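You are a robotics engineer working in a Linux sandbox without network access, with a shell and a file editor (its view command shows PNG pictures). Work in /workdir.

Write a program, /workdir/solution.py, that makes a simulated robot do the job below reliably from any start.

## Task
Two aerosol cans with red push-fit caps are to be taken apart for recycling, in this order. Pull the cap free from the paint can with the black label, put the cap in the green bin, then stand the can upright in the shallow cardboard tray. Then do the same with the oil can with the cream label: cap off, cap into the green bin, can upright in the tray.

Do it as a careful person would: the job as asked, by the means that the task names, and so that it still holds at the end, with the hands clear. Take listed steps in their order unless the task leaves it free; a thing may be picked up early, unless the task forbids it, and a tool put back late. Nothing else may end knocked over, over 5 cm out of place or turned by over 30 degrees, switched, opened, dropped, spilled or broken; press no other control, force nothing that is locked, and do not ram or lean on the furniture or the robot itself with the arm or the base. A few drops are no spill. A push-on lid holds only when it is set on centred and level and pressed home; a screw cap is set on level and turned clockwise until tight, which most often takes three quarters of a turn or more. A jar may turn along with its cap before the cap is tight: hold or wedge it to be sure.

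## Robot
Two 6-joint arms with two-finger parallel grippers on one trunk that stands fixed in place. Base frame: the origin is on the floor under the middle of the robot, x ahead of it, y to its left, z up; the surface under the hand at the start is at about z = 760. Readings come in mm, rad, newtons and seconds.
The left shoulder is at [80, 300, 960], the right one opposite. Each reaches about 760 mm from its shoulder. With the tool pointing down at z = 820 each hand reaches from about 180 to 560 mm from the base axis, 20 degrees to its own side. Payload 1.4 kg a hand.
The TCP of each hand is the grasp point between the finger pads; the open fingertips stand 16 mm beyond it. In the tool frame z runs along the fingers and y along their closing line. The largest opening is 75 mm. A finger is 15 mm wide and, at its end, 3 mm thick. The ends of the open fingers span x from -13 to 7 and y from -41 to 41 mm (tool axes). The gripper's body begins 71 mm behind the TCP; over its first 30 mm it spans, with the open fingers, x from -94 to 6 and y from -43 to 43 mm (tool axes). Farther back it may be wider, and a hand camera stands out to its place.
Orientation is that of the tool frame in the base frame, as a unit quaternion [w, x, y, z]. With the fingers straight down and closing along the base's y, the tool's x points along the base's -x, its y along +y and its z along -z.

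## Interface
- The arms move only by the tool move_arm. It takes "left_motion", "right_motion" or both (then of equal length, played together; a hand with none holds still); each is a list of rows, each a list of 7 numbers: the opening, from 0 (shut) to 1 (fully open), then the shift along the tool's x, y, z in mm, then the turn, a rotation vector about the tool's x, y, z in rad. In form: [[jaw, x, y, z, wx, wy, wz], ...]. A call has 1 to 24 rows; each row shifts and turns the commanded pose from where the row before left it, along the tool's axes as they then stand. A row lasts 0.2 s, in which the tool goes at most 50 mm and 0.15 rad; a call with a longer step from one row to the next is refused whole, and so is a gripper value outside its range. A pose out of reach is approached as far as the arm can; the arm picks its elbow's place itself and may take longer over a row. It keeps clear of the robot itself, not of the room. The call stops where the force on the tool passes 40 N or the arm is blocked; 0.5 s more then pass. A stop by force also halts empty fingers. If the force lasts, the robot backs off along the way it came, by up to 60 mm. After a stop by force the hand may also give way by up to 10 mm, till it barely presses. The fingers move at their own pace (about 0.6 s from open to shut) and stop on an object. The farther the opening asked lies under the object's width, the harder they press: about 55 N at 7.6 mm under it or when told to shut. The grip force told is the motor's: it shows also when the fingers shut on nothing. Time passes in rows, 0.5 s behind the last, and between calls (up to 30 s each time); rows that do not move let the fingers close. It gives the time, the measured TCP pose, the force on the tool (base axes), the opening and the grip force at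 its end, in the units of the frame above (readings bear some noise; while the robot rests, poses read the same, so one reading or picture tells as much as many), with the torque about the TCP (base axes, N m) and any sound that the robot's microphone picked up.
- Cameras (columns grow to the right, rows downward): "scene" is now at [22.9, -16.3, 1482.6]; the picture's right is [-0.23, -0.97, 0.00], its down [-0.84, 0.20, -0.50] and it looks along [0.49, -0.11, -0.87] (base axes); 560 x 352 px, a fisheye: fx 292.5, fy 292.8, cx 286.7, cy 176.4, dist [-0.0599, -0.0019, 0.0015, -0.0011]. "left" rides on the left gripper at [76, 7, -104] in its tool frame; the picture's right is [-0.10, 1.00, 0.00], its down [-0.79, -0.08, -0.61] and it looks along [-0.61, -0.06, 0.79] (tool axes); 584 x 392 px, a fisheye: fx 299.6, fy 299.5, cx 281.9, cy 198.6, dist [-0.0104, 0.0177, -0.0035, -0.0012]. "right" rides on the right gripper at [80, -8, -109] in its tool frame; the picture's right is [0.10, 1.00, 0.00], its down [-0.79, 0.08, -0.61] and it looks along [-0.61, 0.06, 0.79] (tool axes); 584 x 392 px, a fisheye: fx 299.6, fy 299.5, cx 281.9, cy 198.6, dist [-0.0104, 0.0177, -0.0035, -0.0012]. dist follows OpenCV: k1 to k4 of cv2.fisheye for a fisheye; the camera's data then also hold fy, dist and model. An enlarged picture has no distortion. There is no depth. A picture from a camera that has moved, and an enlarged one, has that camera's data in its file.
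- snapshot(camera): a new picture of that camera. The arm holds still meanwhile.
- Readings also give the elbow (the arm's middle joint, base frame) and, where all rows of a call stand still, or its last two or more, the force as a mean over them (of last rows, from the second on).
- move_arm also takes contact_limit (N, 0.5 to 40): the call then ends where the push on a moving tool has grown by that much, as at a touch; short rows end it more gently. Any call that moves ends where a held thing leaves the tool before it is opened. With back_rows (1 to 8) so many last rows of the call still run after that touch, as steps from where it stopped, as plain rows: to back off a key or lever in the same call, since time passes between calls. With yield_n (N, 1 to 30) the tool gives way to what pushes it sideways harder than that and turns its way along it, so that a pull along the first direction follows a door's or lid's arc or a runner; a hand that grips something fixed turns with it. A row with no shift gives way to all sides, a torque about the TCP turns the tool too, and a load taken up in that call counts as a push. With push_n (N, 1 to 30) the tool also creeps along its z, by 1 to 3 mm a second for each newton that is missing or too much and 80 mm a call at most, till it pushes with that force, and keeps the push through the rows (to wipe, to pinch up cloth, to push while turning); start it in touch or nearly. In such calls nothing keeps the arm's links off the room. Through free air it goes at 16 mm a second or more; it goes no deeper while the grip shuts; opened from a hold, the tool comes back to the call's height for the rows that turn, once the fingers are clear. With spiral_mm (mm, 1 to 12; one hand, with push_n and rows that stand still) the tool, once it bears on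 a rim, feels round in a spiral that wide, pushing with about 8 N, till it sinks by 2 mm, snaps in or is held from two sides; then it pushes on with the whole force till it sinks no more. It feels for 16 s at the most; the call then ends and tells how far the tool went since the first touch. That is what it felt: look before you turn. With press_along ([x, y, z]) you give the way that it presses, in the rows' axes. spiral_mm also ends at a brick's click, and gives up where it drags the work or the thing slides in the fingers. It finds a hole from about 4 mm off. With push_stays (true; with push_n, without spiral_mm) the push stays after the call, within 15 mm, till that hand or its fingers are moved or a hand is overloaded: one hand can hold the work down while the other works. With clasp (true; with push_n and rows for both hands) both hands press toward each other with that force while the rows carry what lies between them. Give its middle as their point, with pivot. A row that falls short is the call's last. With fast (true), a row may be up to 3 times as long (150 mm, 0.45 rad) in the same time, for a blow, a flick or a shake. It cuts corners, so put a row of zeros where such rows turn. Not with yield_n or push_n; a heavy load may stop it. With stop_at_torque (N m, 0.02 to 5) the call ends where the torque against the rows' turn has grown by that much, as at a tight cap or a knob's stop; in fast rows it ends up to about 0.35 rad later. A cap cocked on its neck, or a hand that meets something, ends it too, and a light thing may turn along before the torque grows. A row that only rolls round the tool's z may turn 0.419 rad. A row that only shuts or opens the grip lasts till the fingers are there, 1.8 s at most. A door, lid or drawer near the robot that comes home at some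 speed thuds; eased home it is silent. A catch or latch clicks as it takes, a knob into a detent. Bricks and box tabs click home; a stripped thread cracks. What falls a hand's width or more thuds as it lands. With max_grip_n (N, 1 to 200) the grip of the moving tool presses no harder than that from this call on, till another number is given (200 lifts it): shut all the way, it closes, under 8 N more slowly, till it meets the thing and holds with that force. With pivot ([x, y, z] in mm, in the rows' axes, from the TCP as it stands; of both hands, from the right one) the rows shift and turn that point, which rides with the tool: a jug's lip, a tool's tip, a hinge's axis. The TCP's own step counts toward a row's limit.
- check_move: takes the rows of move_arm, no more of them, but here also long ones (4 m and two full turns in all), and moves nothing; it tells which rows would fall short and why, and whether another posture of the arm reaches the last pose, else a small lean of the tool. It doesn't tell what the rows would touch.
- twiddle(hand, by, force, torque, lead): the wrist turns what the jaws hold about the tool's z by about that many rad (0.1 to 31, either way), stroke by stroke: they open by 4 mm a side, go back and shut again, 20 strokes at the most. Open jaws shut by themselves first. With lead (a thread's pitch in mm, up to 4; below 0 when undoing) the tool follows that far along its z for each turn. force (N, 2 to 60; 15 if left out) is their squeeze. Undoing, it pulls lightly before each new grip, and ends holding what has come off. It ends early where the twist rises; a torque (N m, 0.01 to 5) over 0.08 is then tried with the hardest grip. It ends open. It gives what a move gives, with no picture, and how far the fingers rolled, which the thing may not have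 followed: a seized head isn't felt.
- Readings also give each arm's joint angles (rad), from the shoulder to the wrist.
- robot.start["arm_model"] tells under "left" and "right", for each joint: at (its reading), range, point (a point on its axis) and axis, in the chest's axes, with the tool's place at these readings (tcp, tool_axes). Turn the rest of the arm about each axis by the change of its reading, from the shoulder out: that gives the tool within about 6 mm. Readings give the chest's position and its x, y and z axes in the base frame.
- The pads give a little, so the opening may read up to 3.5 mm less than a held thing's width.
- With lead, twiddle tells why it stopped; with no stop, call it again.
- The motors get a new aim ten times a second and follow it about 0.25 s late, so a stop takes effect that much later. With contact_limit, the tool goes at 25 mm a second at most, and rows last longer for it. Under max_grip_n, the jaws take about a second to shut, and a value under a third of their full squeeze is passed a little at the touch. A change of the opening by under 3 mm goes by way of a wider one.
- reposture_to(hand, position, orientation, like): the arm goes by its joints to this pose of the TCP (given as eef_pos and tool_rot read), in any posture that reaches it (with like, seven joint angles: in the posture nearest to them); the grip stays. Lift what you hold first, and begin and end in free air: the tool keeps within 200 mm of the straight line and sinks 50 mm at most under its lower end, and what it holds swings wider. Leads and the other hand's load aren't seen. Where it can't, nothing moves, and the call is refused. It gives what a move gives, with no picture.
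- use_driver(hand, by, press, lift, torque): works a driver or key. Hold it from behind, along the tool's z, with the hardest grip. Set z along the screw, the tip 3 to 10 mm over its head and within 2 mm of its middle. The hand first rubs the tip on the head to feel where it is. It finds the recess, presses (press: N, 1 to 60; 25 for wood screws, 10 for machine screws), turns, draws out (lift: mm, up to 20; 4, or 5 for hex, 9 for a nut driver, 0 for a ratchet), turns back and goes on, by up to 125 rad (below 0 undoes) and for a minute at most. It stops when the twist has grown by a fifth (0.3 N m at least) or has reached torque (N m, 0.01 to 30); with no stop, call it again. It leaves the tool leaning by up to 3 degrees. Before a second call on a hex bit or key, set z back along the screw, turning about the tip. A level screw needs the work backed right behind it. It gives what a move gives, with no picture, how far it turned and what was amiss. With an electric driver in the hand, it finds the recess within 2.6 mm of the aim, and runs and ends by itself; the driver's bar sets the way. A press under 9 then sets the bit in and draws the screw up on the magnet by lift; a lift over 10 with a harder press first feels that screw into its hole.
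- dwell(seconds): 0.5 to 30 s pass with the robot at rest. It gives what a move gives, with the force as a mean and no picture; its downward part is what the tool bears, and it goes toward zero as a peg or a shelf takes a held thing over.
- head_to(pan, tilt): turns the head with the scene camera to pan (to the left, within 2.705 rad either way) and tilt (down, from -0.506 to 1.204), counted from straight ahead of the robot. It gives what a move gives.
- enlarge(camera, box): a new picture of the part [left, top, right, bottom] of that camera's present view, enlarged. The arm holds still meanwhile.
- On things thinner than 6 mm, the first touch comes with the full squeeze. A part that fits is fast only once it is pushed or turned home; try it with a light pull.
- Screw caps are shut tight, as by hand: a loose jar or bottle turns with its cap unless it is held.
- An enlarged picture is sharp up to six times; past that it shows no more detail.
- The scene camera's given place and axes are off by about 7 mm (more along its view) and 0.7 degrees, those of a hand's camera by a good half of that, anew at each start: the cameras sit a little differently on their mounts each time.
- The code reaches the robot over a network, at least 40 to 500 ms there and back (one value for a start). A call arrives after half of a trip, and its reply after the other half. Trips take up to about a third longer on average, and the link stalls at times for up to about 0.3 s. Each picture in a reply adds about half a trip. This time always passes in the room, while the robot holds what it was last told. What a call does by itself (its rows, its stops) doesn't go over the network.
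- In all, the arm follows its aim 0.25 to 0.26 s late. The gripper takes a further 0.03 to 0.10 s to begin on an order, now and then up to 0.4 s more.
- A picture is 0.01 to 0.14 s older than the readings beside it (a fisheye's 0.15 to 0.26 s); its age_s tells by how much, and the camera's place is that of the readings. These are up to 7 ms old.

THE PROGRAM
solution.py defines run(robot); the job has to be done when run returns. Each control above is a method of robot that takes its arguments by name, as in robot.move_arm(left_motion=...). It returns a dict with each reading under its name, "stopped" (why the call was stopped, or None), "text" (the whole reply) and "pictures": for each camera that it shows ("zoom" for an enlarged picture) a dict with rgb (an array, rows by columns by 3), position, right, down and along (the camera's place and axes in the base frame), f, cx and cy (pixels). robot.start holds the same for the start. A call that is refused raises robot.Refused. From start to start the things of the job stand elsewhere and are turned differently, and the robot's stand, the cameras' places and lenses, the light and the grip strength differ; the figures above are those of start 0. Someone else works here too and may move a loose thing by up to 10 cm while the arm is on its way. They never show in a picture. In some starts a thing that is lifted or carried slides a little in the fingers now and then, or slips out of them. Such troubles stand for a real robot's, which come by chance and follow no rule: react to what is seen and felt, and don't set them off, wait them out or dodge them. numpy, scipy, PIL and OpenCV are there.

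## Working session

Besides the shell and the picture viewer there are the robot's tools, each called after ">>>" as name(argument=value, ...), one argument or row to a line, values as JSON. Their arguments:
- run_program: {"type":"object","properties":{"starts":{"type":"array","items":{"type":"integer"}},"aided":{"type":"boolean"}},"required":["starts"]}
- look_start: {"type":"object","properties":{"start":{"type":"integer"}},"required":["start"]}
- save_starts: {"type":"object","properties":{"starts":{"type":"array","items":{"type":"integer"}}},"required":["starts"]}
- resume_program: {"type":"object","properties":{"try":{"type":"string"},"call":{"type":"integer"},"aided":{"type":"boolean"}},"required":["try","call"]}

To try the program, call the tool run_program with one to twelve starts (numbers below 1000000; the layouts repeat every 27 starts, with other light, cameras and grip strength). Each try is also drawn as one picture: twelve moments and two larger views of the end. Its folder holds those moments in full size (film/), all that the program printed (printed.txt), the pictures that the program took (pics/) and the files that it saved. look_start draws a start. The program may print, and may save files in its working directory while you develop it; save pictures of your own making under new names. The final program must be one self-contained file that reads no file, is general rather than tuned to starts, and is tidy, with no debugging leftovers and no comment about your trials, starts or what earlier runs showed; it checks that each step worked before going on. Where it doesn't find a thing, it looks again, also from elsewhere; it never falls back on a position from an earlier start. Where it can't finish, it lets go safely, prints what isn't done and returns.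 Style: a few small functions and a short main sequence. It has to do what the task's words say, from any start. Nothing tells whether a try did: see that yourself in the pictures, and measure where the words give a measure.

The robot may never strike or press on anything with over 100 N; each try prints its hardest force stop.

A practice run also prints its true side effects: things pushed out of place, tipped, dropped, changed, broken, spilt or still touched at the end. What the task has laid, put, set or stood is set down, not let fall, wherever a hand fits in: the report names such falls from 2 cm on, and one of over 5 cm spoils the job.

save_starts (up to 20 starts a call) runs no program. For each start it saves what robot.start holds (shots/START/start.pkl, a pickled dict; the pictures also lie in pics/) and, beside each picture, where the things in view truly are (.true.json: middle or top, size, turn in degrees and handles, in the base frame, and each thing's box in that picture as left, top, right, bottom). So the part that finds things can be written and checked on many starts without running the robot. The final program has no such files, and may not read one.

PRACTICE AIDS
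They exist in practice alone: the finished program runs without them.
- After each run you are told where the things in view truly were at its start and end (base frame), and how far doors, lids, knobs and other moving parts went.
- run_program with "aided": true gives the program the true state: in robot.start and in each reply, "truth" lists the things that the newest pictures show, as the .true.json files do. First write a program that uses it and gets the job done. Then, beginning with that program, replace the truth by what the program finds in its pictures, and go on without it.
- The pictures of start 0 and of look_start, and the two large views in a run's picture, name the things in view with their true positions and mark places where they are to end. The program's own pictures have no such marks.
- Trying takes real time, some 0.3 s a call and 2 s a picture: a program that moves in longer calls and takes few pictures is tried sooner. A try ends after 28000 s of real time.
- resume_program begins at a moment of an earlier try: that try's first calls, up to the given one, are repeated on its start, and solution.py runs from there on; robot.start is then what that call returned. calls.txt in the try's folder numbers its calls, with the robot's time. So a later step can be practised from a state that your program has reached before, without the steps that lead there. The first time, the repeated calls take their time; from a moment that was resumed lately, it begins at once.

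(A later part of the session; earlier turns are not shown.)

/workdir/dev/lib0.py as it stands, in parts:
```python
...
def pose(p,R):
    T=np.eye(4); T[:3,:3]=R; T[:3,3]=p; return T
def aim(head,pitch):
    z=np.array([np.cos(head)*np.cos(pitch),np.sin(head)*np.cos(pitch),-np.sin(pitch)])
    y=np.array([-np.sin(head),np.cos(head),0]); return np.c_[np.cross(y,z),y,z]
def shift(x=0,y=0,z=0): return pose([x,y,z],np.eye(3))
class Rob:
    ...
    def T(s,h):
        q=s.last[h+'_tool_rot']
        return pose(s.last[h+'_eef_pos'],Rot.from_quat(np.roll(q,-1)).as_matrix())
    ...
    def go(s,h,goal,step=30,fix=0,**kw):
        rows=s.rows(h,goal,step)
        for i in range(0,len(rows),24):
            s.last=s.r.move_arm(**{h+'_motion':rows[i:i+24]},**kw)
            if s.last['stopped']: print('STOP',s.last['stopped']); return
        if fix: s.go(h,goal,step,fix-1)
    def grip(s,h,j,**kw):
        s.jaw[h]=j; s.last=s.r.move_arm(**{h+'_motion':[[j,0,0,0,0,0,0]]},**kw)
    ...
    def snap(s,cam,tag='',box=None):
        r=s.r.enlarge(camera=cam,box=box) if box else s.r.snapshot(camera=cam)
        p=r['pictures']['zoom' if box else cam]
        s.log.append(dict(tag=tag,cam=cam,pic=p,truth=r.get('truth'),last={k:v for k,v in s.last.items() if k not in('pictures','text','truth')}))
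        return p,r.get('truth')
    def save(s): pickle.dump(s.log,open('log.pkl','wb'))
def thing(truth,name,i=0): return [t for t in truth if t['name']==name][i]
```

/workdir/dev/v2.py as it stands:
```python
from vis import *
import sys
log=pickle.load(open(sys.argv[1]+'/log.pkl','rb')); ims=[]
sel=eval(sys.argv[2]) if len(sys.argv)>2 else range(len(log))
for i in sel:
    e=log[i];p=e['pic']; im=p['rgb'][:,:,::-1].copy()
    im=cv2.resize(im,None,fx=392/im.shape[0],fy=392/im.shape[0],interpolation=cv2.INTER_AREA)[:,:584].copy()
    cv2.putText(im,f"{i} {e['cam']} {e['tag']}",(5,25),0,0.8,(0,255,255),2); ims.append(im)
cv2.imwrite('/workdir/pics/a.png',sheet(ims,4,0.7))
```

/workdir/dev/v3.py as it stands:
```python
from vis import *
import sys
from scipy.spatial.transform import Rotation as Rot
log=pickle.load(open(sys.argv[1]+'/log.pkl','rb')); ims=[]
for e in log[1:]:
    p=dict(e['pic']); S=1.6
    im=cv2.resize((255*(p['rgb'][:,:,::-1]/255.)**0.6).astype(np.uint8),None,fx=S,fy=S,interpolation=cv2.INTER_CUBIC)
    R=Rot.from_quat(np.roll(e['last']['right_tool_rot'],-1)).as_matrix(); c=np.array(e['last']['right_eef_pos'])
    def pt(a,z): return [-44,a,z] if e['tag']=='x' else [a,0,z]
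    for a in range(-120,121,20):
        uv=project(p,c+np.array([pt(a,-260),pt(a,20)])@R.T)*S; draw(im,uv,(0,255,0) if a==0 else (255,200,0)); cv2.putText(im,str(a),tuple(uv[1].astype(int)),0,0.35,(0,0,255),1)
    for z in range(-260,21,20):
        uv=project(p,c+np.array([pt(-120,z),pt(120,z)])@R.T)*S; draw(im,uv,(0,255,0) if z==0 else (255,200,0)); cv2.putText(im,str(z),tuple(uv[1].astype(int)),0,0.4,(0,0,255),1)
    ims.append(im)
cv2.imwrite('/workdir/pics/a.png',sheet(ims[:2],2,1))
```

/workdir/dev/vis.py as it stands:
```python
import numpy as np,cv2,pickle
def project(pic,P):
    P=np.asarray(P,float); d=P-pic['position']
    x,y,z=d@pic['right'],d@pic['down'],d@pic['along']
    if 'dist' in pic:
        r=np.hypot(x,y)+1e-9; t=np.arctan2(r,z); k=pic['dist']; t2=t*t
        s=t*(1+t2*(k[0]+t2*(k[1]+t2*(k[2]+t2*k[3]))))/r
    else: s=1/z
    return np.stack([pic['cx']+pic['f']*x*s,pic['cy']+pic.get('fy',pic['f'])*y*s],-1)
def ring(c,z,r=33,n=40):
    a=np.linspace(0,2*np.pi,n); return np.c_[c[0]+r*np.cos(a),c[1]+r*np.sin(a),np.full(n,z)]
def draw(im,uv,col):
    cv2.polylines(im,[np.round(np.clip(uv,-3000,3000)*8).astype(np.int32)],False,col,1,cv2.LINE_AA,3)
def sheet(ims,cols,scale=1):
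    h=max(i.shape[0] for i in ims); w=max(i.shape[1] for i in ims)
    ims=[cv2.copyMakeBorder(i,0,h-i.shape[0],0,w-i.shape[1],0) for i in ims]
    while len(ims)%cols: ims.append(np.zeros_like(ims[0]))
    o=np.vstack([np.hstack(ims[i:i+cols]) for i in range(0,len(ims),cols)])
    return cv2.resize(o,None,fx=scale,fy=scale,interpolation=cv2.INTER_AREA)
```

>>> run_program(
  starts=[18],
  aided=true,
)

```text
start 18: the program ran to its end; ended at 17 s after 11 calls; force stops 0; side effects: none; picture: runs/008_start18/film.png
truly, at the start (base frame, mm): spray can middle [437.0, -199.0, 849.0], turned -3.0 degrees; lid middle [437.0, -199.0, 933.0], turned -3.0 degrees; bin green top [450.0, -11.0, 764.0], turned 0.0 degrees; small cardboard tray middle [740.0, -11.0, 796.0], turned -90.0 degrees; penetrating oil can middle [435.0, 201.0, 841.0], turned -151.0 degrees; lid middle [435.0, 201.0, 913.0], turned -151.0 degrees; parts bin middle [450.0, -11.0, 822.0], turned 0.0 degrees
truly, at the end (base frame, mm): spray can middle [437.0, -199.0, 849.0], turned -3.0 degrees; lid middle [437.0, -199.0, 933.0], turned -3.0 degrees; bin green top [450.0, -11.0, 764.0], turned 0.0 degrees; small cardboard tray middle [740.0, -11.0, 796.0], turned -90.0 degrees; penetrating oil can middle [435.0, 201.0, 841.0], turned -151.0 degrees; lid middle [435.0, 201.0, 913.0], turned -151.0 degrees; parts bin middle [450.0, -11.0, 822.0], turned 0.0 degrees
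[ 0.37  0.37  1.76 -0.55  1.11 -0.84]
[ 0.32  0.57  1.43 -0.44  1.16  0.73]
```

```bash
cd /workdir/dev; python3 v3.py ../runs/008_start18
```

```text
(no output)
```

View /workdir/pics/a.png

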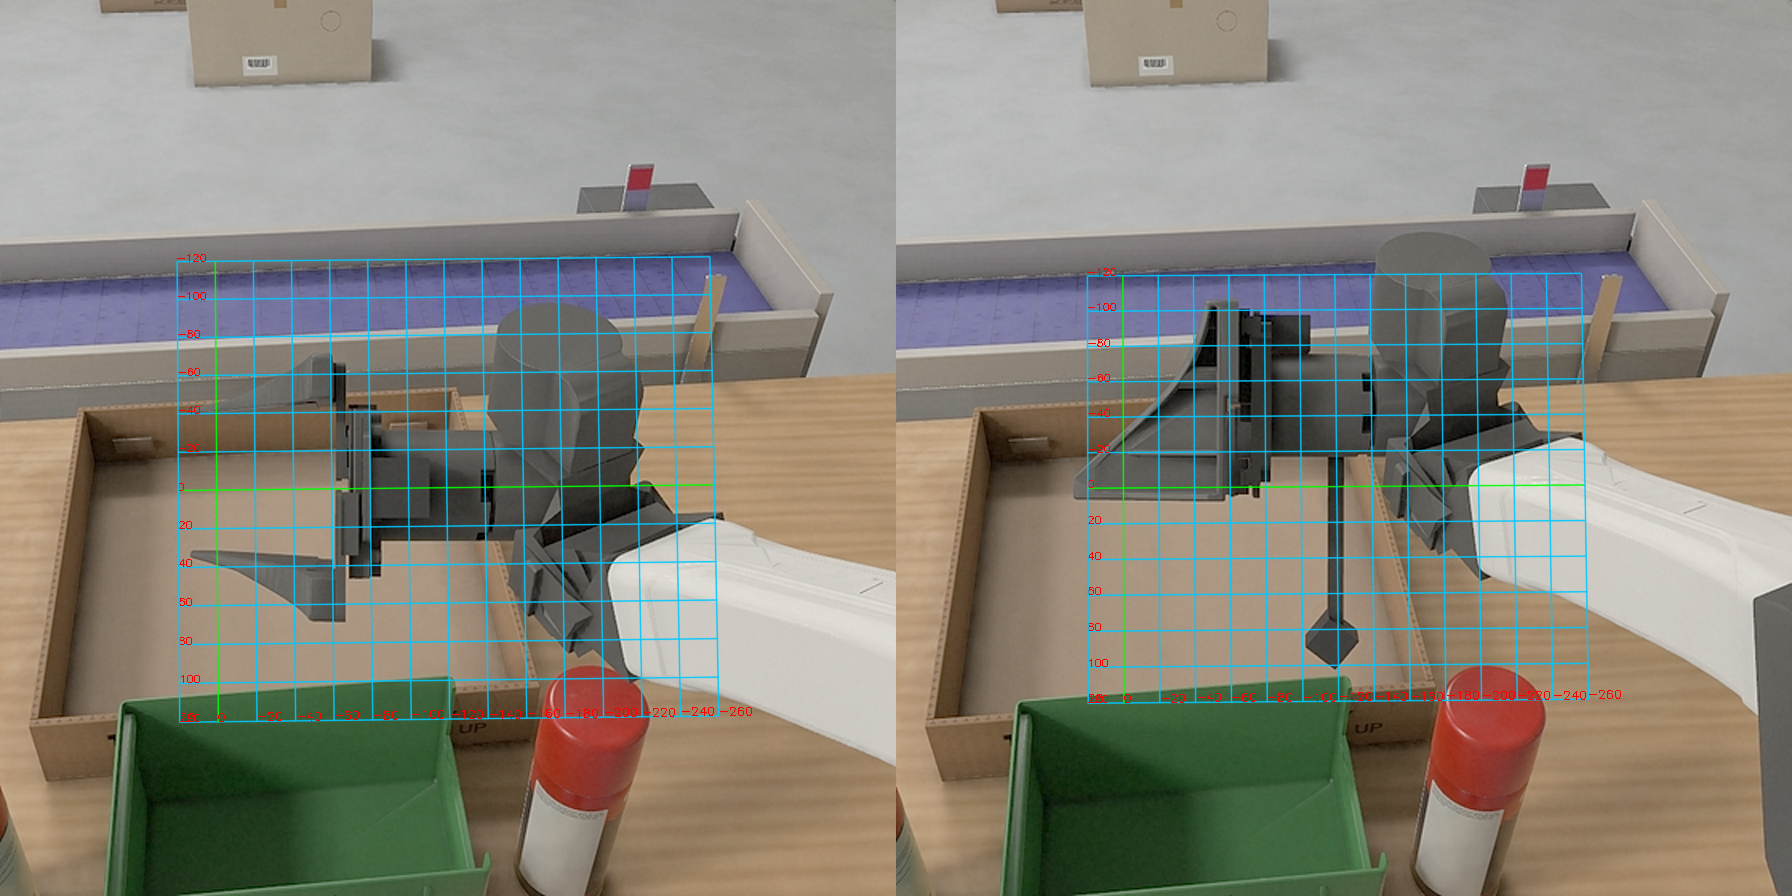

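```bash
cd /workdir/dev; cat > e2.py <<'E'
def run(robot):
    b=Rob(robot); tr=robot.start['truth']
    f=open('out.txt','w')
    def P(*a): print(*a,file=f,flush=True)
    def st(tag):
        b.last=r=robot.dwell(seconds=0.5); t=r['truth']
        P(tag,[(r[h+'_eef_pos'],np.round(r[h+'_mean force'],1).tolist(),r[h+'_opening']) for h in('left','right')],[(x['centre'],x['tilt']) for x in t if x['name'] in('spray can','lid')][:2])
    b.last=robot.move_arm(left_motion=[[1,0,0,-30,0,0,0]]*4,right_motion=[[1,0,0,-30,0,0,0]]*4)
    b.go('left',pose([300,350,1050],aim(0,0.5)))
    b.last=robot.head_to(pan=0,tilt=0.85)
    c=np.array(thing(tr,'spray can')['centre']); c[2]=959-25-4
    head=np.arctan2(c[1]+300,c[0]-60)
    G=pose(c,aim(head,np.radians(45)))@shift(y=-1.5)
    b.go('right',G@shift(z=-80),fix=1); b.go('right',G,step=10,fix=1); st('at')
    b.grip('right',0); st('grip')
    U=shift(z=150)@G
    b.go('right',U,step=15); b.snap('scene'); st('up')
    H=pose([400,0,1100],aim(np.radians(70),np.radians(45)))
    b.go('right',H,fix=1); b.snap('scene'); st('hand')
    b.go('right',shift(z=10)@b.T('right')); st('+10'); b.go('right',shift(z=-10)@b.T('right')); st('-10')
    c=np.array(thing(b.last['truth'],'spray can')['centre']); c[2]+=5
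    L=pose(c,aim(np.radians(-70),np.radians(10)))
    b.go('left',L@shift(z=-90),fix=1); b.snap('left','pre'); b.go('left',L@shift(z=0),step=10,fix=1); b.snap('left','at'); st('lat')
    b.grip('left',0); st('lgrip'); b.snap('left','grip'); b.snap('scene','',[200,80,380,260])
    for i in range(20):
        b.go('right',shift(z=5)@b.T('right'))
        pop='pop' in b.last['text']
        st('pull%d %s'%(i,pop))
        if pop: break
    b.snap('scene','',[200,80,380,260])
    b.go('right',shift(z=50)@b.T('right')); st('off');b.snap('scene','',[200,80,380,260])
    b.snap('left','end'); b.snap('right','end')
    b.save()
E
cat lib0.py e2.py > ../solution.py
```

```text
(no output)
```

>>> run_program(
  starts=[18],
  aided=true,
)

```text
start 18: the program ran to its end; ended at 45 s after 40 calls; force stops 0; side effects: spray paint is still touched; spray paint/cap is still touched; picture: runs/009_start18/film.png
truly, at the start (base frame, mm): spray can middle [437.0, -199.0, 849.0], turned -3.0 degrees; lid middle [437.0, -199.0, 933.0], turned -3.0 degrees; bin green top [450.0, -11.0, 764.0], turned 0.0 degrees; small cardboard tray middle [740.0, -11.0, 796.0], turned -90.0 degrees; penetrating oil can middle [435.0, 201.0, 841.0], turned -151.0 degrees; lid middle [435.0, 201.0, 913.0], turned -151.0 degrees; parts bin middle [450.0, -11.0, 822.0], turned 0.0 degrees
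truly, at the end (base frame, mm): spray can middle [399.0, 9.0, 999.0], turned 54.0 degrees; lid middle [402.0, 14.0, 1183.0], turned 53.0 degrees; bin green top [450.0, -11.0, 764.0], turned 0.0 degrees; small cardboard tray middle [740.0, -11.0, 796.0], turned -90.0 degrees; penetrating oil can middle [435.0, 201.0, 841.0], turned -151.0 degrees; lid middle [435.0, 201.0, 913.0], turned -151.0 degrees; parts bin middle [450.0, -11.0, 822.0], turned 0.0 degrees
```

```bash
cd /workdir/dev; cat ../runs/009_start18/out.txt; python3 v2.py ../runs/009_start18 "range(1,10)"
```

```text
at [([299.2, 349.0, 1050.0], [0.2, -0.6, 1.0], 75.0), ([436.3, -200.6, 927.8], [-0.9, 0.1, 0.4], 75.0)] [([437.0, -199.0, 849.0], 0), ([437.0, -199.0, 933.0], 0)]
grip [([299.2, 349.0, 1049.7], [-0.0, -0.6, 0.8], 75.0), ([436.6, -200.4, 927.6], [-0.3, -0.3, 0.4], 64.7)] [([437.0, -199.0, 849.0], 0), ([437.0, -198.0, 933.0], 0)]
up [([299.2, 349.1, 1049.6], [-0.2, -0.4, 0.7], 75.0), ([426.9, -204.5, 1061.0], [-3.3, -0.8, -6.8], 64.7)] [([421.0, -203.0, 982.0], 4), ([427.0, -201.0, 1065.0], 4)]
hand [([299.2, 349.1, 1049.5], [-0.0, -0.3, 0.9], 75.0), ([401.6, 0.4, 1098.7], [1.8, 1.5, -1.4], 64.7)] [([399.0, 6.0, 1016.0], 2), ([397.0, 9.0, 1100.0], 2)]
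+10 [([299.2, 349.1, 1049.4], [-0.0, -0.7, 0.7], 75.0), ([400.4, -0.4, 1109.0], [-4.5, -2.5, -8.0], 64.7)] [([398.0, 6.0, 1027.0], 2), ([396.0, 8.0, 1110.0], 2)]
-10 [([299.2, 349.1, 1049.4], [-0.2, -0.4, 1.0], 75.0), ([401.4, 0.7, 1094.9], [2.6, 1.5, -1.7], 64.7)] [([399.0, 6.0, 1012.0], 2), ([397.0, 9.0, 1096.0], 2)]
lat [([399.2, 5.9, 1017.2], [-2.5, 2.3, -0.4], 75.0), ([401.3, 0.7, 1094.9], [1.6, 0.8, -2.6], 64.7)] [([398.0, 6.0, 1012.0], 2), ([397.0, 9.0, 1096.0], 2)]
lgrip [([398.5, 4.9, 1017.3], [-1.2, 1.5, 0.8], 65.5), ([402.9, 1.0, 1095.5], [1.6, 0.8, -3.0], 64.7)] [([400.0, 6.0, 1013.0], 3), ([399.0, 10.0, 1097.0], 3)]
pull0 True [([397.5, 7.1, 1005.6], [0.6, 0.8, 0.0], 65.5), ([406.7, 5.3, 1111.9], [1.5, 0.7, -0.8], 64.7)] [([400.0, 9.0, 1001.0], 1), ([403.0, 14.0, 1114.0], 3)]
off [([397.4, 7.1, 1005.0], [0.2, 0.8, -0.0], 65.5), ([405.9, 5.0, 1179.7], [0.3, 0.1, 1.6], 64.7)] [([399.0, 9.0, 1000.0], 1), ([402.0, 14.0, 1183.0], 6)]
```

View /workdir/pics/a.png

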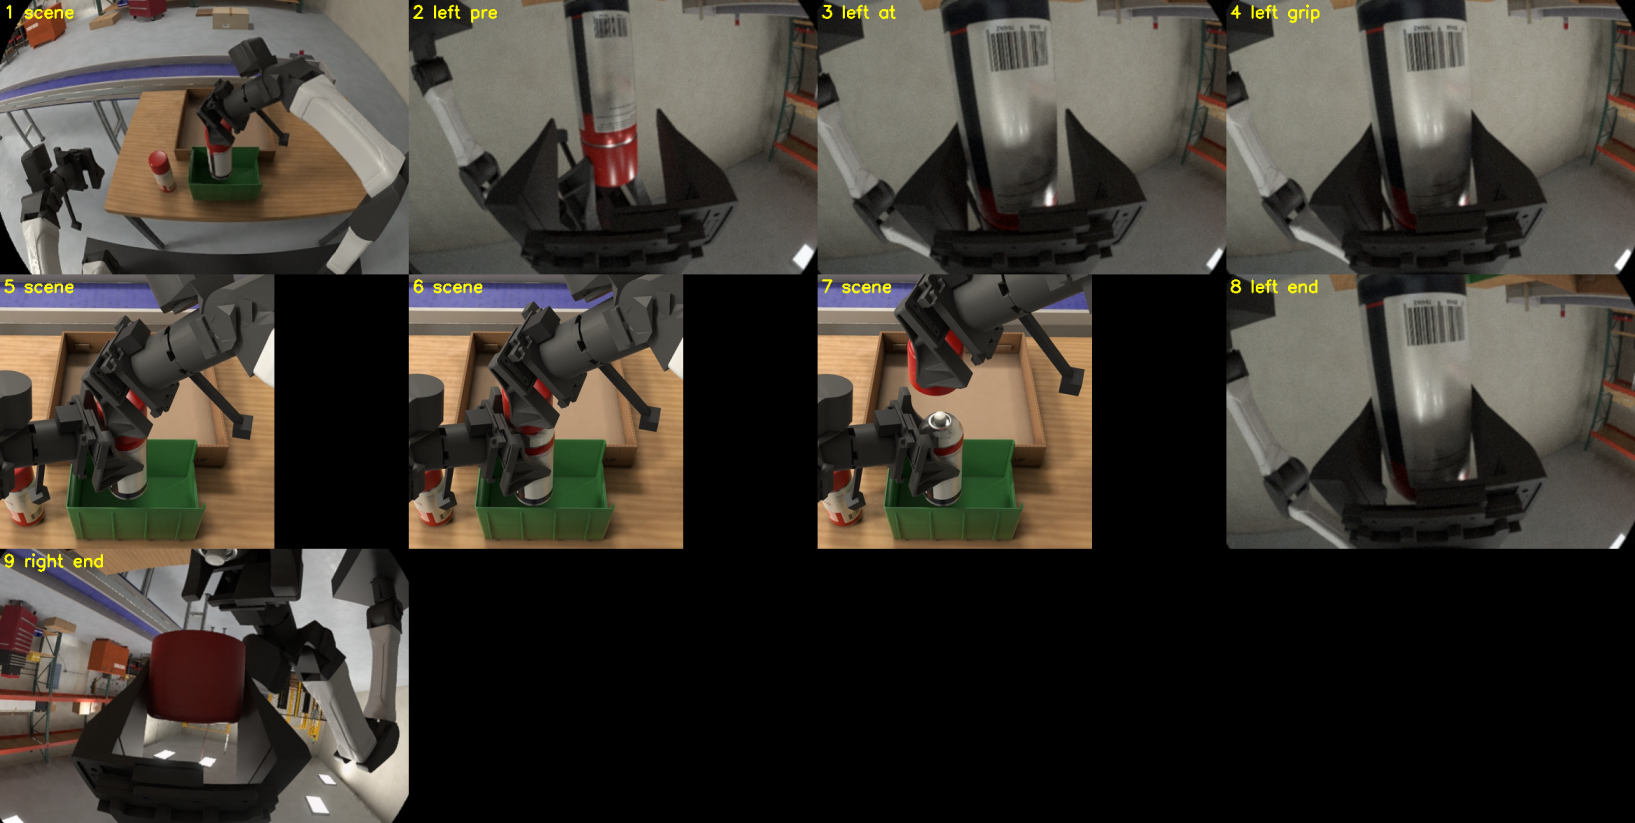

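```bash
cd /workdir/dev; cat > e4.py <<'E'
def run(robot):
    b=Rob(robot); tr=robot.start['truth']
    b.last=robot.move_arm(left_motion=[[1,0,0,-30,0,0,0]]*4,right_motion=[[1,0,0,-30,0,0,0]]*4)
    for h,name,sy,top in(('right','spray can',-300,959),('left','penetrating oil can',300,936)):
        c=np.array(thing(tr,name)['centre']); c[2]=top-25
        G=pose(c,aim(np.arctan2(c[1]-sy,c[0]-60),np.radians(50)))
        b.go(h,G@shift(z=-80),fix=1); b.go(h,G,step=10,fix=1)
        b.grip(h,0); b.snap('scene')
        b.go(h,shift(z=30)@G,step=10)
        u=b.T(h)[2,:3]
        res=[]
        for d in (25,48,75,100,140):
            n=2 if d<60 else 1
            b.last=robot.move_arm(**{h+'_motion':[[0,*map(float,u*d),0,0,0]]*n},fast=d>50)
            pop='pop' in b.last['text']; res.append((d,pop,b.last[h+'_opening'],b.last[h+'_grip_force']))
            if pop: break
            b.last=robot.move_arm(**{h+'_motion':[[0,*map(float,-u*d*n/10),0,0,0]]*10})
        print(name,res)
E
cat lib0.py e4.py > ../solution.py
```

```text
(no output)
```

>>> run_program(
  starts=[18,45,23],
  aided=true,
)

```text
start 18: the program ran to its end; ended at 56 s after 35 calls; force stops 0; side effects: lubricant can/cap is still touched; spray paint/cap is still touched; picture: runs/010_start18/film.png
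truly, at the start (base frame, mm): spray can middle [437.0, -199.0, 849.0], turned -3.0 degrees; lid middle [437.0, -199.0, 933.0], turned -3.0 degrees; bin green top [450.0, -11.0, 764.0], turned 0.0 degrees; small cardboard tray middle [740.0, -11.0, 796.0], turned -90.0 degrees; penetrating oil can middle [435.0, 201.0, 841.0], turned -151.0 degrees; lid middle [435.0, 201.0, 913.0], turned -151.0 degrees; parts bin middle [450.0, -11.0, 822.0], turned 0.0 degrees
truly, at the end (base frame, mm): spray can middle [414.0, -203.0, 858.0], turned -2.0 degrees; lid middle [421.0, -201.0, 942.0], turned -2.0 degrees; bin green top [450.0, -11.0, 764.0], turned 0.0 degrees; small cardboard tray middle [740.0, -11.0, 796.0], turned -90.0 degrees; penetrating oil can middle [426.0, 204.0, 865.0], turned -151.0 degrees; lid middle [429.0, 204.0, 938.0], turned -151.0 degrees; parts bin middle [450.0, -11.0, 822.0], turned 0.0 degrees
spray can [(25, False, 64.7, 49.8), (48, False, 64.7, 50.5), (75, False, 64.7, 50.3), (100, False, 64.7, 50.3), (140, False, 64.7, 49.9)]
penetrating oil can [(25, False, 65.0, 50.5), (48, False, 65.0, 49.9), (75, False, 65.0, 50.2), (100, False, 65.0, 49.7), (140, False, 65.0, 49.4)]

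start 45: the program ran to its end; ended at 61 s after 35 calls; force stops 0; side effects: lubricant can/cap is still touched; spray paint/cap is still touched; picture: runs/010_start45/film.png
truly, at the start (base frame, mm): spray can middle [437.0, -199.0, 849.0], turned -3.0 degrees; lid middle [437.0, -199.0, 933.0], turned -3.0 degrees; bin green top [450.0, -11.0, 764.0], turned 0.0 degrees; small cardboard tray middle [740.0, -11.0, 796.0], turned -90.0 degrees; penetrating oil can middle [435.0, 201.0, 841.0], turned -151.0 degrees; lid middle [435.0, 201.0, 913.0], turned -151.0 degrees; parts bin middle [450.0, -11.0, 822.0], turned 0.0 degrees
truly, at the end (base frame, mm): spray can middle [414.0, -202.0, 859.0], turned -2.0 degrees; lid middle [421.0, -200.0, 942.0], turned -2.0 degrees; bin green top [450.0, -11.0, 764.0], turned 0.0 degrees; small cardboard tray middle [740.0, -11.0, 796.0], turned -90.0 degrees; penetrating oil can middle [422.0, 204.0, 859.0], turned -151.0 degrees; lid middle [426.0, 204.0, 931.0], turned -151.0 degrees; parts bin middle [450.0, -11.0, 822.0], turned 0.0 degrees
spray can [(25, False, 64.6, 50.1), (48, False, 64.6, 50.0), (75, False, 64.6, 49.8), (100, False, 64.6, 49.6), (140, False, 64.6, 49.7)]
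penetrating oil can [(25, False, 65.0, 50.3), (48, False, 65.0, 50.3), (75, False, 65.0, 49.4), (100, False, 65.0, 49.7), (140, False, 65.0, 49.7)]

start 23: the program ran to its end; ended at 54 s after 35 calls; force stops 0; side effects: lubricant can/cap is still touched; spray paint/cap is still touched; picture: runs/010_start23/film.png
truly, at the start (base frame, mm): spray can middle [495.0, -218.0, 849.0], turned -154.0 degrees; lid middle [495.0, -218.0, 933.0], turned -154.0 degrees; bin green top [411.0, 52.0, 764.0], turned 14.0 degrees; small cardboard tray middle [794.0, 37.0, 796.0], turned 107.0 degrees; penetrating oil can middle [470.0, 238.0, 841.0], turned -105.0 degrees; lid middle [470.0, 238.0, 913.0], turned -105.0 degrees; parts bin middle [411.0, 52.0, 822.0], turned 14.0 degrees
truly, at the end (base frame, mm): spray can middle [476.0, -221.0, 865.0], turned -155.0 degrees; lid middle [482.0, -220.0, 948.0], turned -155.0 degrees; bin green top [411.0, 52.0, 764.0], turned 14.0 degrees; small cardboard tray middle [794.0, 37.0, 796.0], turned 107.0 degrees; penetrating oil can middle [454.0, 238.0, 859.0], turned -105.0 degrees; lid middle [458.0, 237.0, 931.0], turned -105.0 degrees; parts bin middle [411.0, 52.0, 822.0], turned 14.0 degrees
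spray can [(25, False, 64.0, 56.9), (48, False, 64.1, 56.5), (75, False, 64.0, 57.0), (100, False, 64.0, 57.4), (140, False, 64.0, 57.1)]
penetrating oil can [(25, False, 64.0, 56.8), (48, False, 64.0, 56.5), (75, False, 64.0, 57.3), (100, False, 64.0, 56.5), (140, False, 64.0, 56.1)]
```

```bash
cd /workdir/dev; cat > e5.py <<'E'
def run(robot):
    b=Rob(robot); tr=robot.start['truth']
    f=open('out.txt','w')
    def st(h,name,tag):
        r=b.last; T=b.T(h); can=thing(r['truth'],name); lid=min([t for t in r['truth'] if t['name']=='lid'],key=lambda t:np.linalg.norm(np.array(t['centre'])-T[:3,3]))
        print(tag,r['clock'],r['stopped'],r[h+'_opening'],np.round((np.array(lid['centre'])-T[:3,3])).tolist(),can['centre'],can['tilt'],[l for l in r['text'].split('\n') if 'heard' in l],file=f,flush=True)
    b.last=robot.move_arm(left_motion=[[1,0,0,-30,0,0,0]]*4,right_motion=[[1,0,0,-30,0,0,0]]*4)
    for h,name,sy,top in(('right','spray can',-300,959),('left','penetrating oil can',300,936)):
        for k in range(2):
            c=np.array(thing(b.last['truth'],name)['centre']); c[2]=top-25
            G=pose(c,aim(np.arctan2(c[1]-sy,c[0]-60),np.radians(50)))
            b.go(h,G@shift(z=-80),fix=1); st(h,name,'pre')
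        b.go(h,G,step=10,fix=1)
        b.grip(h,0); st(h,name,'grip')
        for d in([0,0,40],[0,0,90],[0,0,160],[-50,-sy*0.4,160],[0,0,160],[0,0,60],[0,0,10]):
            b.go(h,shift(*d)@G,step=15); st(h,name,str(d))
            if b.last[h+'_opening']<50: break
        b.grip(h,1); b.go(h,b.T(h)@shift(z=-80))
E
cat lib0.py e5.py > ../solution.py
```

```text
(no output)
```

>>> run_program(
  starts=[72,99,126,153,180,207,234,261,288,315],
  aided=true,
)

```text
start 72: the program ran to its end; ended at 49 s after 33 calls; force stops 0; side effects: none; picture: runs/011_start72/film.png
truly, at the start (base frame, mm): spray can middle [437.0, -199.0, 849.0], turned -3.0 degrees; lid middle [437.0, -199.0, 933.0], turned -3.0 degrees; bin green top [450.0, -11.0, 764.0], turned 0.0 degrees; small cardboard tray middle [740.0, -11.0, 796.0], turned -90.0 degrees; penetrating oil can middle [435.0, 201.0, 841.0], turned -151.0 degrees; lid middle [435.0, 201.0, 913.0], turned -151.0 degrees; parts bin middle [450.0, -11.0, 822.0], turned 0.0 degrees
truly, at the end (base frame, mm): spray can middle [445.0, -204.0, 849.0], turned 1.0 degrees; lid middle [445.0, -204.0, 933.0], turned 1.0 degrees; small cardboard tray middle [740.0, -11.0, 796.0], turned -90.0 degrees; penetrating oil can middle [436.0, 200.0, 841.0], turned -151.0 degrees; lid middle [436.0, 200.0, 913.0], turned -151.0 degrees; parts bin middle [450.0, -11.0, 822.0], turned 0.0 degrees

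start 99: the program ran to its end; ended at 58 s after 33 calls; force stops 0; side effects: none; picture: runs/011_start99/film.png
truly, at the start (base frame, mm): spray can middle [437.0, -199.0, 849.0], turned -3.0 degrees; lid middle [437.0, -199.0, 933.0], turned -3.0 degrees; bin green top [450.0, -11.0, 764.0], turned 0.0 degrees; small cardboard tray middle [740.0, -11.0, 796.0], turned -90.0 degrees; penetrating oil can middle [435.0, 201.0, 841.0], turned -151.0 degrees; lid middle [435.0, 201.0, 913.0], turned -151.0 degrees; parts bin middle [450.0, -11.0, 822.0], turned 0.0 degrees
truly, at the end (base frame, mm): spray can middle [437.0, -199.0, 849.0], turned 0.0 degrees; lid middle [437.0, -199.0, 933.0], turned 0.0 degrees; small cardboard tray middle [740.0, -11.0, 796.0], turned -90.0 degrees; penetrating oil can middle [441.0, 188.0, 841.0], turned -154.0 degrees; lid middle [441.0, 188.0, 913.0], turned -154.0 degrees; parts bin middle [450.0, -11.0, 822.0], turned 0.0 degrees

start 126: the program ran to its end; ended at 42 s after 29 calls; force stops 0; side effects: lubricant can was dropped, not set down; penetrating oil can was let fall 14 cm into its place; picture: runs/011_start126/film.png
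truly, at the start (base frame, mm): spray can middle [437.0, -199.0, 849.0], turned -3.0 degrees; lid middle [437.0, -199.0, 933.0], turned -3.0 degrees; bin green top [450.0, -11.0, 764.0], turned 0.0 degrees; small cardboard tray middle [740.0, -11.0, 796.0], turned -90.0 degrees; penetrating oil can middle [435.0, 201.0, 841.0], turned -151.0 degrees; lid middle [435.0, 201.0, 913.0], turned -151.0 degrees; parts bin middle [450.0, -11.0, 822.0], turned 0.0 degrees
truly, at the end (base frame, mm): spray can middle [445.0, -201.0, 849.0], turned 2.0 degrees; lid middle [445.0, -201.0, 933.0], turned 2.0 degrees; small cardboard tray middle [740.0, -11.0, 796.0], turned -90.0 degrees; penetrating oil can middle [438.0, 221.0, 841.0], turned -157.0 degrees; lid middle [438.0, 221.0, 913.0], turned -157.0 degrees; parts bin middle [450.0, -11.0, 822.0], turned 0.0 degrees
STOP stopped in row 5 (left hand): the held thing left the tool; the commanded pose is now the measured one

start 153: the program ran to its end; ended at 52 s after 33 calls; force stops 0; side effects: none; picture: runs/011_start153/film.png
truly, at the start (base frame, mm): spray can middle [437.0, -199.0, 849.0], turned -3.0 degrees; lid middle [437.0, -199.0, 933.0], turned -3.0 degrees; bin green top [450.0, -11.0, 764.0], turned 0.0 degrees; small cardboard tray middle [740.0, -11.0, 796.0], turned -90.0 degrees; penetrating oil can middle [435.0, 201.0, 841.0], turned -151.0 degrees; lid middle [435.0, 201.0, 913.0], turned -151.0 degrees; parts bin middle [450.0, -11.0, 822.0], turned 0.0 degrees
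truly, at the end (base frame, mm): spray can middle [438.0, -204.0, 849.0], turned 0.0 degrees; lid middle [438.0, -204.0, 933.0], turned 0.0 degrees; bin green top [450.0, -11.0, 764.0], turned 0.0 degrees; small cardboard tray middle [740.0, -11.0, 796.0], turned -90.0 degrees; penetrating oil can middle [434.0, 201.0, 841.0], turned -151.0 degrees; lid middle [434.0, 201.0, 913.0], turned -151.0 degrees; parts bin middle [450.0, -11.0, 822.0], turned 0.0 degrees

start 180: the program ran to its end; ended at 48 s after 33 calls; force stops 0; side effects: none; picture: runs/011_start180/film.png
truly, at the start (base frame, mm): spray can middle [437.0, -199.0, 849.0], turned -3.0 degrees; lid middle [437.0, -199.0, 933.0], turned -3.0 degrees; bin green top [450.0, -11.0, 764.0], turned 0.0 degrees; small cardboard tray middle [740.0, -11.0, 796.0], turned -90.0 degrees; penetrating oil can middle [435.0, 201.0, 841.0], turned -151.0 degrees; lid middle [435.0, 201.0, 913.0], turned -151.0 degrees; parts bin middle [450.0, -11.0, 822.0], turned 0.0 degrees
truly, at the end (base frame, mm): spray can middle [444.0, -202.0, 849.0], turned 1.0 degrees; lid middle [444.0, -202.0, 933.0], turned 1.0 degrees; small cardboard tray middle [740.0, -11.0, 796.0], turned -90.0 degrees; penetrating oil can middle [435.0, 202.0, 841.0], turned -151.0 degrees; lid middle [435.0, 202.0, 913.0], turned -151.0 degrees; parts bin middle [450.0, -11.0, 822.0], turned 0.0 degrees

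start 207: the program ran to its end; ended at 48 s after 33 calls; force stops 0; side effects: none; picture: runs/011_start207/film.png
truly, at the start (base frame, mm): spray can middle [437.0, -199.0, 849.0], turned -3.0 degrees; lid middle [437.0, -199.0, 933.0], turned -3.0 degrees; bin green top [450.0, -11.0, 764.0], turned 0.0 degrees; small cardboard tray middle [740.0, -11.0, 796.0], turned -90.0 degrees; penetrating oil can middle [435.0, 201.0, 841.0], turned -151.0 degrees; lid middle [435.0, 201.0, 913.0], turned -151.0 degrees; parts bin middle [450.0, -11.0, 822.0], turned 0.0 degrees
truly, at the end (base frame, mm): spray can middle [447.0, -200.0, 849.0], turned 2.0 degrees; lid middle [447.0, -200.0, 933.0], turned 2.0 degrees; bin green top [450.0, -11.0, 764.0], turned 0.0 degrees; small cardboard tray middle [740.0, -11.0, 796.0], turned -90.0 degrees; penetrating oil can middle [443.0, 191.0, 841.0], turned -154.0 degrees; lid middle [443.0, 191.0, 913.0], turned -154.0 degrees; parts bin middle [450.0, -11.0, 822.0], turned 0.0 degrees

start 234: the program ran to its end; ended at 53 s after 33 calls; force stops 0; side effects: none; picture: runs/011_start234/film.png
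truly, at the start (base frame, mm): spray can middle [437.0, -199.0, 849.0], turned -3.0 degrees; lid middle [437.0, -199.0, 933.0], turned -3.0 degrees; bin green top [450.0, -11.0, 764.0], turned 0.0 degrees; small cardboard tray middle [740.0, -11.0, 796.0], turned -90.0 degrees; penetrating oil can middle [435.0, 201.0, 841.0], turned -151.0 degrees; lid middle [435.0, 201.0, 913.0], turned -151.0 degrees; parts bin middle [450.0, -11.0, 822.0], turned 0.0 degrees
truly, at the end (base frame, mm): spray can middle [436.0, -201.0, 849.0], turned 5.0 degrees; lid middle [436.0, -201.0, 933.0], turned 5.0 degrees; bin green top [450.0, -11.0, 764.0], turned 0.0 degrees; small cardboard tray middle [740.0, -11.0, 796.0], turned -90.0 degrees; penetrating oil can middle [435.0, 194.0, 841.0], turned -150.0 degrees; lid middle [435.0, 194.0, 913.0], turned -150.0 degrees; parts bin middle [450.0, -11.0, 822.0], turned 0.0 degrees

start 261: the program ran to its end; ended at 61 s after 33 calls; force stops 0; side effects: none; picture: runs/011_start261/film.png
truly, at the start (base frame, mm): spray can middle [437.0, -199.0, 849.0], turned -3.0 degrees; lid middle [437.0, -199.0, 933.0], turned -3.0 degrees; bin green top [450.0, -11.0, 764.0], turned 0.0 degrees; small cardboard tray middle [740.0, -11.0, 796.0], turned -90.0 degrees; penetrating oil can middle [435.0, 201.0, 841.0], turned -151.0 degrees; lid middle [435.0, 201.0, 913.0], turned -151.0 degrees; parts bin middle [450.0, -11.0, 822.0], turned 0.0 degrees
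truly, at the end (base frame, mm): spray can middle [440.0, -203.0, 849.0], turned 0.0 degrees; lid middle [440.0, -203.0, 933.0], turned 0.0 degrees; small cardboard tray middle [740.0, -11.0, 796.0], turned -90.0 degrees; penetrating oil can middle [442.0, 201.0, 841.0], turned -151.0 degrees; lid middle [442.0, 201.0, 913.0], turned -151.0 degrees; parts bin middle [450.0, -11.0, 822.0], turned 0.0 degrees

start 288: the program ran to its end; ended at 48 s after 33 calls; force stops 0; side effects: none; picture: runs/011_start288/film.png
truly, at the start (base frame, mm): spray can middle [437.0, -199.0, 849.0], turned -3.0 degrees; lid middle [437.0, -199.0, 933.0], turned -3.0 degrees; bin green top [450.0, -11.0, 764.0], turned 0.0 degrees; small cardboard tray middle [740.0, -11.0, 796.0], turned -90.0 degrees; penetrating oil can middle [435.0, 201.0, 841.0], turned -151.0 degrees; lid middle [435.0, 201.0, 913.0], turned -151.0 degrees; parts bin middle [450.0, -11.0, 822.0], turned 0.0 degrees
truly, at the end (base frame, mm): spray can middle [448.0, -201.0, 849.0], turned 0.0 degrees; lid middle [448.0, -201.0, 933.0], turned 0.0 degrees; bin green top [450.0, -11.0, 764.0], turned 0.0 degrees; small cardboard tray middle [740.0, -11.0, 796.0], turned -90.0 degrees; penetrating oil can middle [435.0, 200.0, 841.0], turned -151.0 degrees; lid middle [435.0, 200.0, 913.0], turned -151.0 degrees; parts bin middle [450.0, -11.0, 822.0], turned 0.0 degrees

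start 315: the program ran to its end; ended at 57 s after 33 calls; force stops 0; side effects: none; picture: runs/011_start315/film.png
truly, at the start (base frame, mm): spray can middle [437.0, -199.0, 849.0], turned -3.0 degrees; lid middle [437.0, -199.0, 933.0], turned -3.0 degrees; bin green top [450.0, -11.0, 764.0], turned 0.0 degrees; small cardboard tray middle [740.0, -11.0, 796.0], turned -90.0 degrees; penetrating oil can middle [435.0, 201.0, 841.0], turned -151.0 degrees; lid middle [435.0, 201.0, 913.0], turned -151.0 degrees; parts bin middle [450.0, -11.0, 822.0], turned 0.0 degrees
truly, at the end (base frame, mm): spray can middle [442.0, -204.0, 849.0], turned -1.0 degrees; lid middle [442.0, -204.0, 933.0], turned -1.0 degrees; bin green top [450.0, -11.0, 764.0], turned 0.0 degrees; small cardboard tray middle [740.0, -11.0, 796.0], turned -90.0 degrees; penetrating oil can middle [438.0, 193.0, 841.0], turned -149.0 degrees; lid middle [438.0, 193.0, 913.0], turned -149.0 degrees; parts bin middle [450.0, -11.0, 822.0], turned 0.0 degrees
```

```bash
cd /workdir/runs; tail -7 011_start126/out.txt; for d in 011_start*; do echo -n "$d: "; awk '/^pre/{next} {match($0,/\[[-0-9., ]*\] \[[-0-9., ]*\] [0-9]+ /); s=substr($0,RSTART,RLENGTH); split(s,a,/[][]/); gsub(/\.0/,"",a[2]); gsub(/ /,"",a[2]); split(a[2],b,","); printf "%s/%s ", b[3], a[5]+0}' $d/out.txt; echo; done
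```

```text
[0, 0, 10] 23.0 None 64.8 [-2.0, 2.0, -2.0] [439.0, -196.0, 863.0] 1 []
pre 27.8 None 75.0 [48.0, -12.0, -60.0] [435.0, 201.0, 841.0] 0 []
pre 29.3 None 75.0 [50.0, -13.0, -59.0] [435.0, 201.0, 841.0] 0 []
grip 33.8 None 65.1 [2.0, 0.0, 4.0] [435.0, 201.0, 841.0] 0 []
[0, 0, 40] 35.0 None 65.1 [1.0, 0.0, 3.0] [425.0, 204.0, 863.0] 3 []
[0, 0, 90] 36.6 None 65.1 [1.0, 1.0, 4.0] [433.0, 201.0, 931.0] 0 []
[0, 0, 160] 39.3 stopped in row 5 (left hand): the held thing left the tool; the commanded pose is now the measured one 0.0 [0.0, 21.0, -175.0] [438.0, 221.0, 841.0] 0 ['heard: thud']
011_start126: -2/1 -3/6 -3/1 -2/1 -4/2 -3/2 -2/1 -2/1 4/0 3/3 4/0 -175/0 
011_start153: -0/1 -2/6 -2/1 -1/1 -2/2 -1/2 -1/1 -1/1 -0/0 -1/4 -1/0 0/1 -1/1 -0/1 0/1 -0/0 
011_start180: -2/1 -4/6 -4/1 -3/1 -5/2 -4/2 -3/1 -3/1 2/0 1/4 1/1 1/1 -0/2 1/1 1/1 0/0 
011_start207: -1/1 -2/6 -1/1 -1/1 -2/2 -2/2 -1/1 -1/1 4/1 3/4 3/1 2/1 2/1 2/1 3/1 3/1 
011_start234: -1/1 -2/6 -2/1 -1/1 -3/1 -2/2 -2/1 -2/1 3/0 2/3 2/1 2/1 2/1 2/1 2/1 3/1 
011_start261: -2/1 -3/6 -2/1 -2/1 -4/2 -3/2 -3/1 -3/1 3/0 2/3 2/0 3/1 1/2 2/1 2/0 3/1 
011_start288: -3/1 -4/6 -4/2 -3/1 -5/2 -4/2 -4/1 -3/1 1/0 1/4 -0/1 0/1 -0/2 1/1 0/1 0/0 
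011_start315: -2/1 -3/6 -3/1 -2/1 -4/2 -3/2 -3/1 -2/1 3/0 2/4 1/1 2/1 1/2 2/2 2/1 2/1 
011_start72: -0/1 -2/6 -1/2 -1/1 -2/2 -1/2 -2/1 -1/1 2/0 1/4 0/1 0/1 0/2 1/1 0/0 1/0 
011_start99: -3/1 -4/6 -3/2 -3/1 -4/2 -4/2 -3/1 -3/1 4/0 3/4 2/1 4/2 2/1 3/2 3/1 4/1 
```

```bash
cd /workdir/dev; cat > v4.py <<'E'
from vis import *
import json
def ray(pic,uv):
    x=(uv[0]-pic['cx'])/pic['f']; y=(uv[1]-pic['cy'])/pic.get('fy',pic['f'])
    if 'dist' in pic:
        rd=np.hypot(x,y); t=rd; k=pic['dist']
        for _ in range(10): t=rd/(1+k[0]*t**2+k[1]*t**4+k[2]*t**6+k[3]*t**8)
        x,y=x*np.tan(t)/rd,y*np.tan(t)/rd
    return x*pic['right']+y*pic['down']+pic['along']
def on(pic,uv,z):
    d=ray(pic,uv); return (pic['position']+d*(z-pic['position'][2])/d[2]).round()
if __name__=='__main__':
  p=pickle.load(open('../shots/4/start.pkl','rb'))['pictures']['scene']
  for uv in[(113,208),(290,208),(468,212),(107,295),(470,310),(290,312)]: print(uv,on(p,uv,893))
  for uv in[(68,188),(449,207),(420,35)]: print('table',on(p,uv,760))
  l=pickle.load(open('../runs/009_start18/log.pkl','rb')); l2=pickle.load(open('../runs/005_start23/log.pkl','rb'))
  g=lambda e:(255*(e['pic']['rgb'][:,:,::-1]/255.)**0.7).astype(np.uint8)
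  up=lambda im,f:cv2.resize(im,None,fx=f,fy=f,interpolation=cv2.INTER_CUBIC)
  a=up(g(l[7])[170:430,170:370],3); b=up(g(l2[6])[0:260,170:400],3); c=up(g(l2[14])[0:260,170:400],3)
  cv2.imwrite('../pics/a.png',np.hstack([a,b,c]))
E
python3 v4.py
```

```text
(113, 208) [140. 423. 893.]
(290, 208) [169.   2. 893.]
(468, 212) [ 164. -429.  893.]
(107, 295) [-70. 411. 893.]
(470, 310) [ -75. -425.  893.]
(290, 312) [-44.  -6. 893.]
table [217. 748. 760.]
table [ 215. -456.  760.]
table [ 944. -514.  760.]
```

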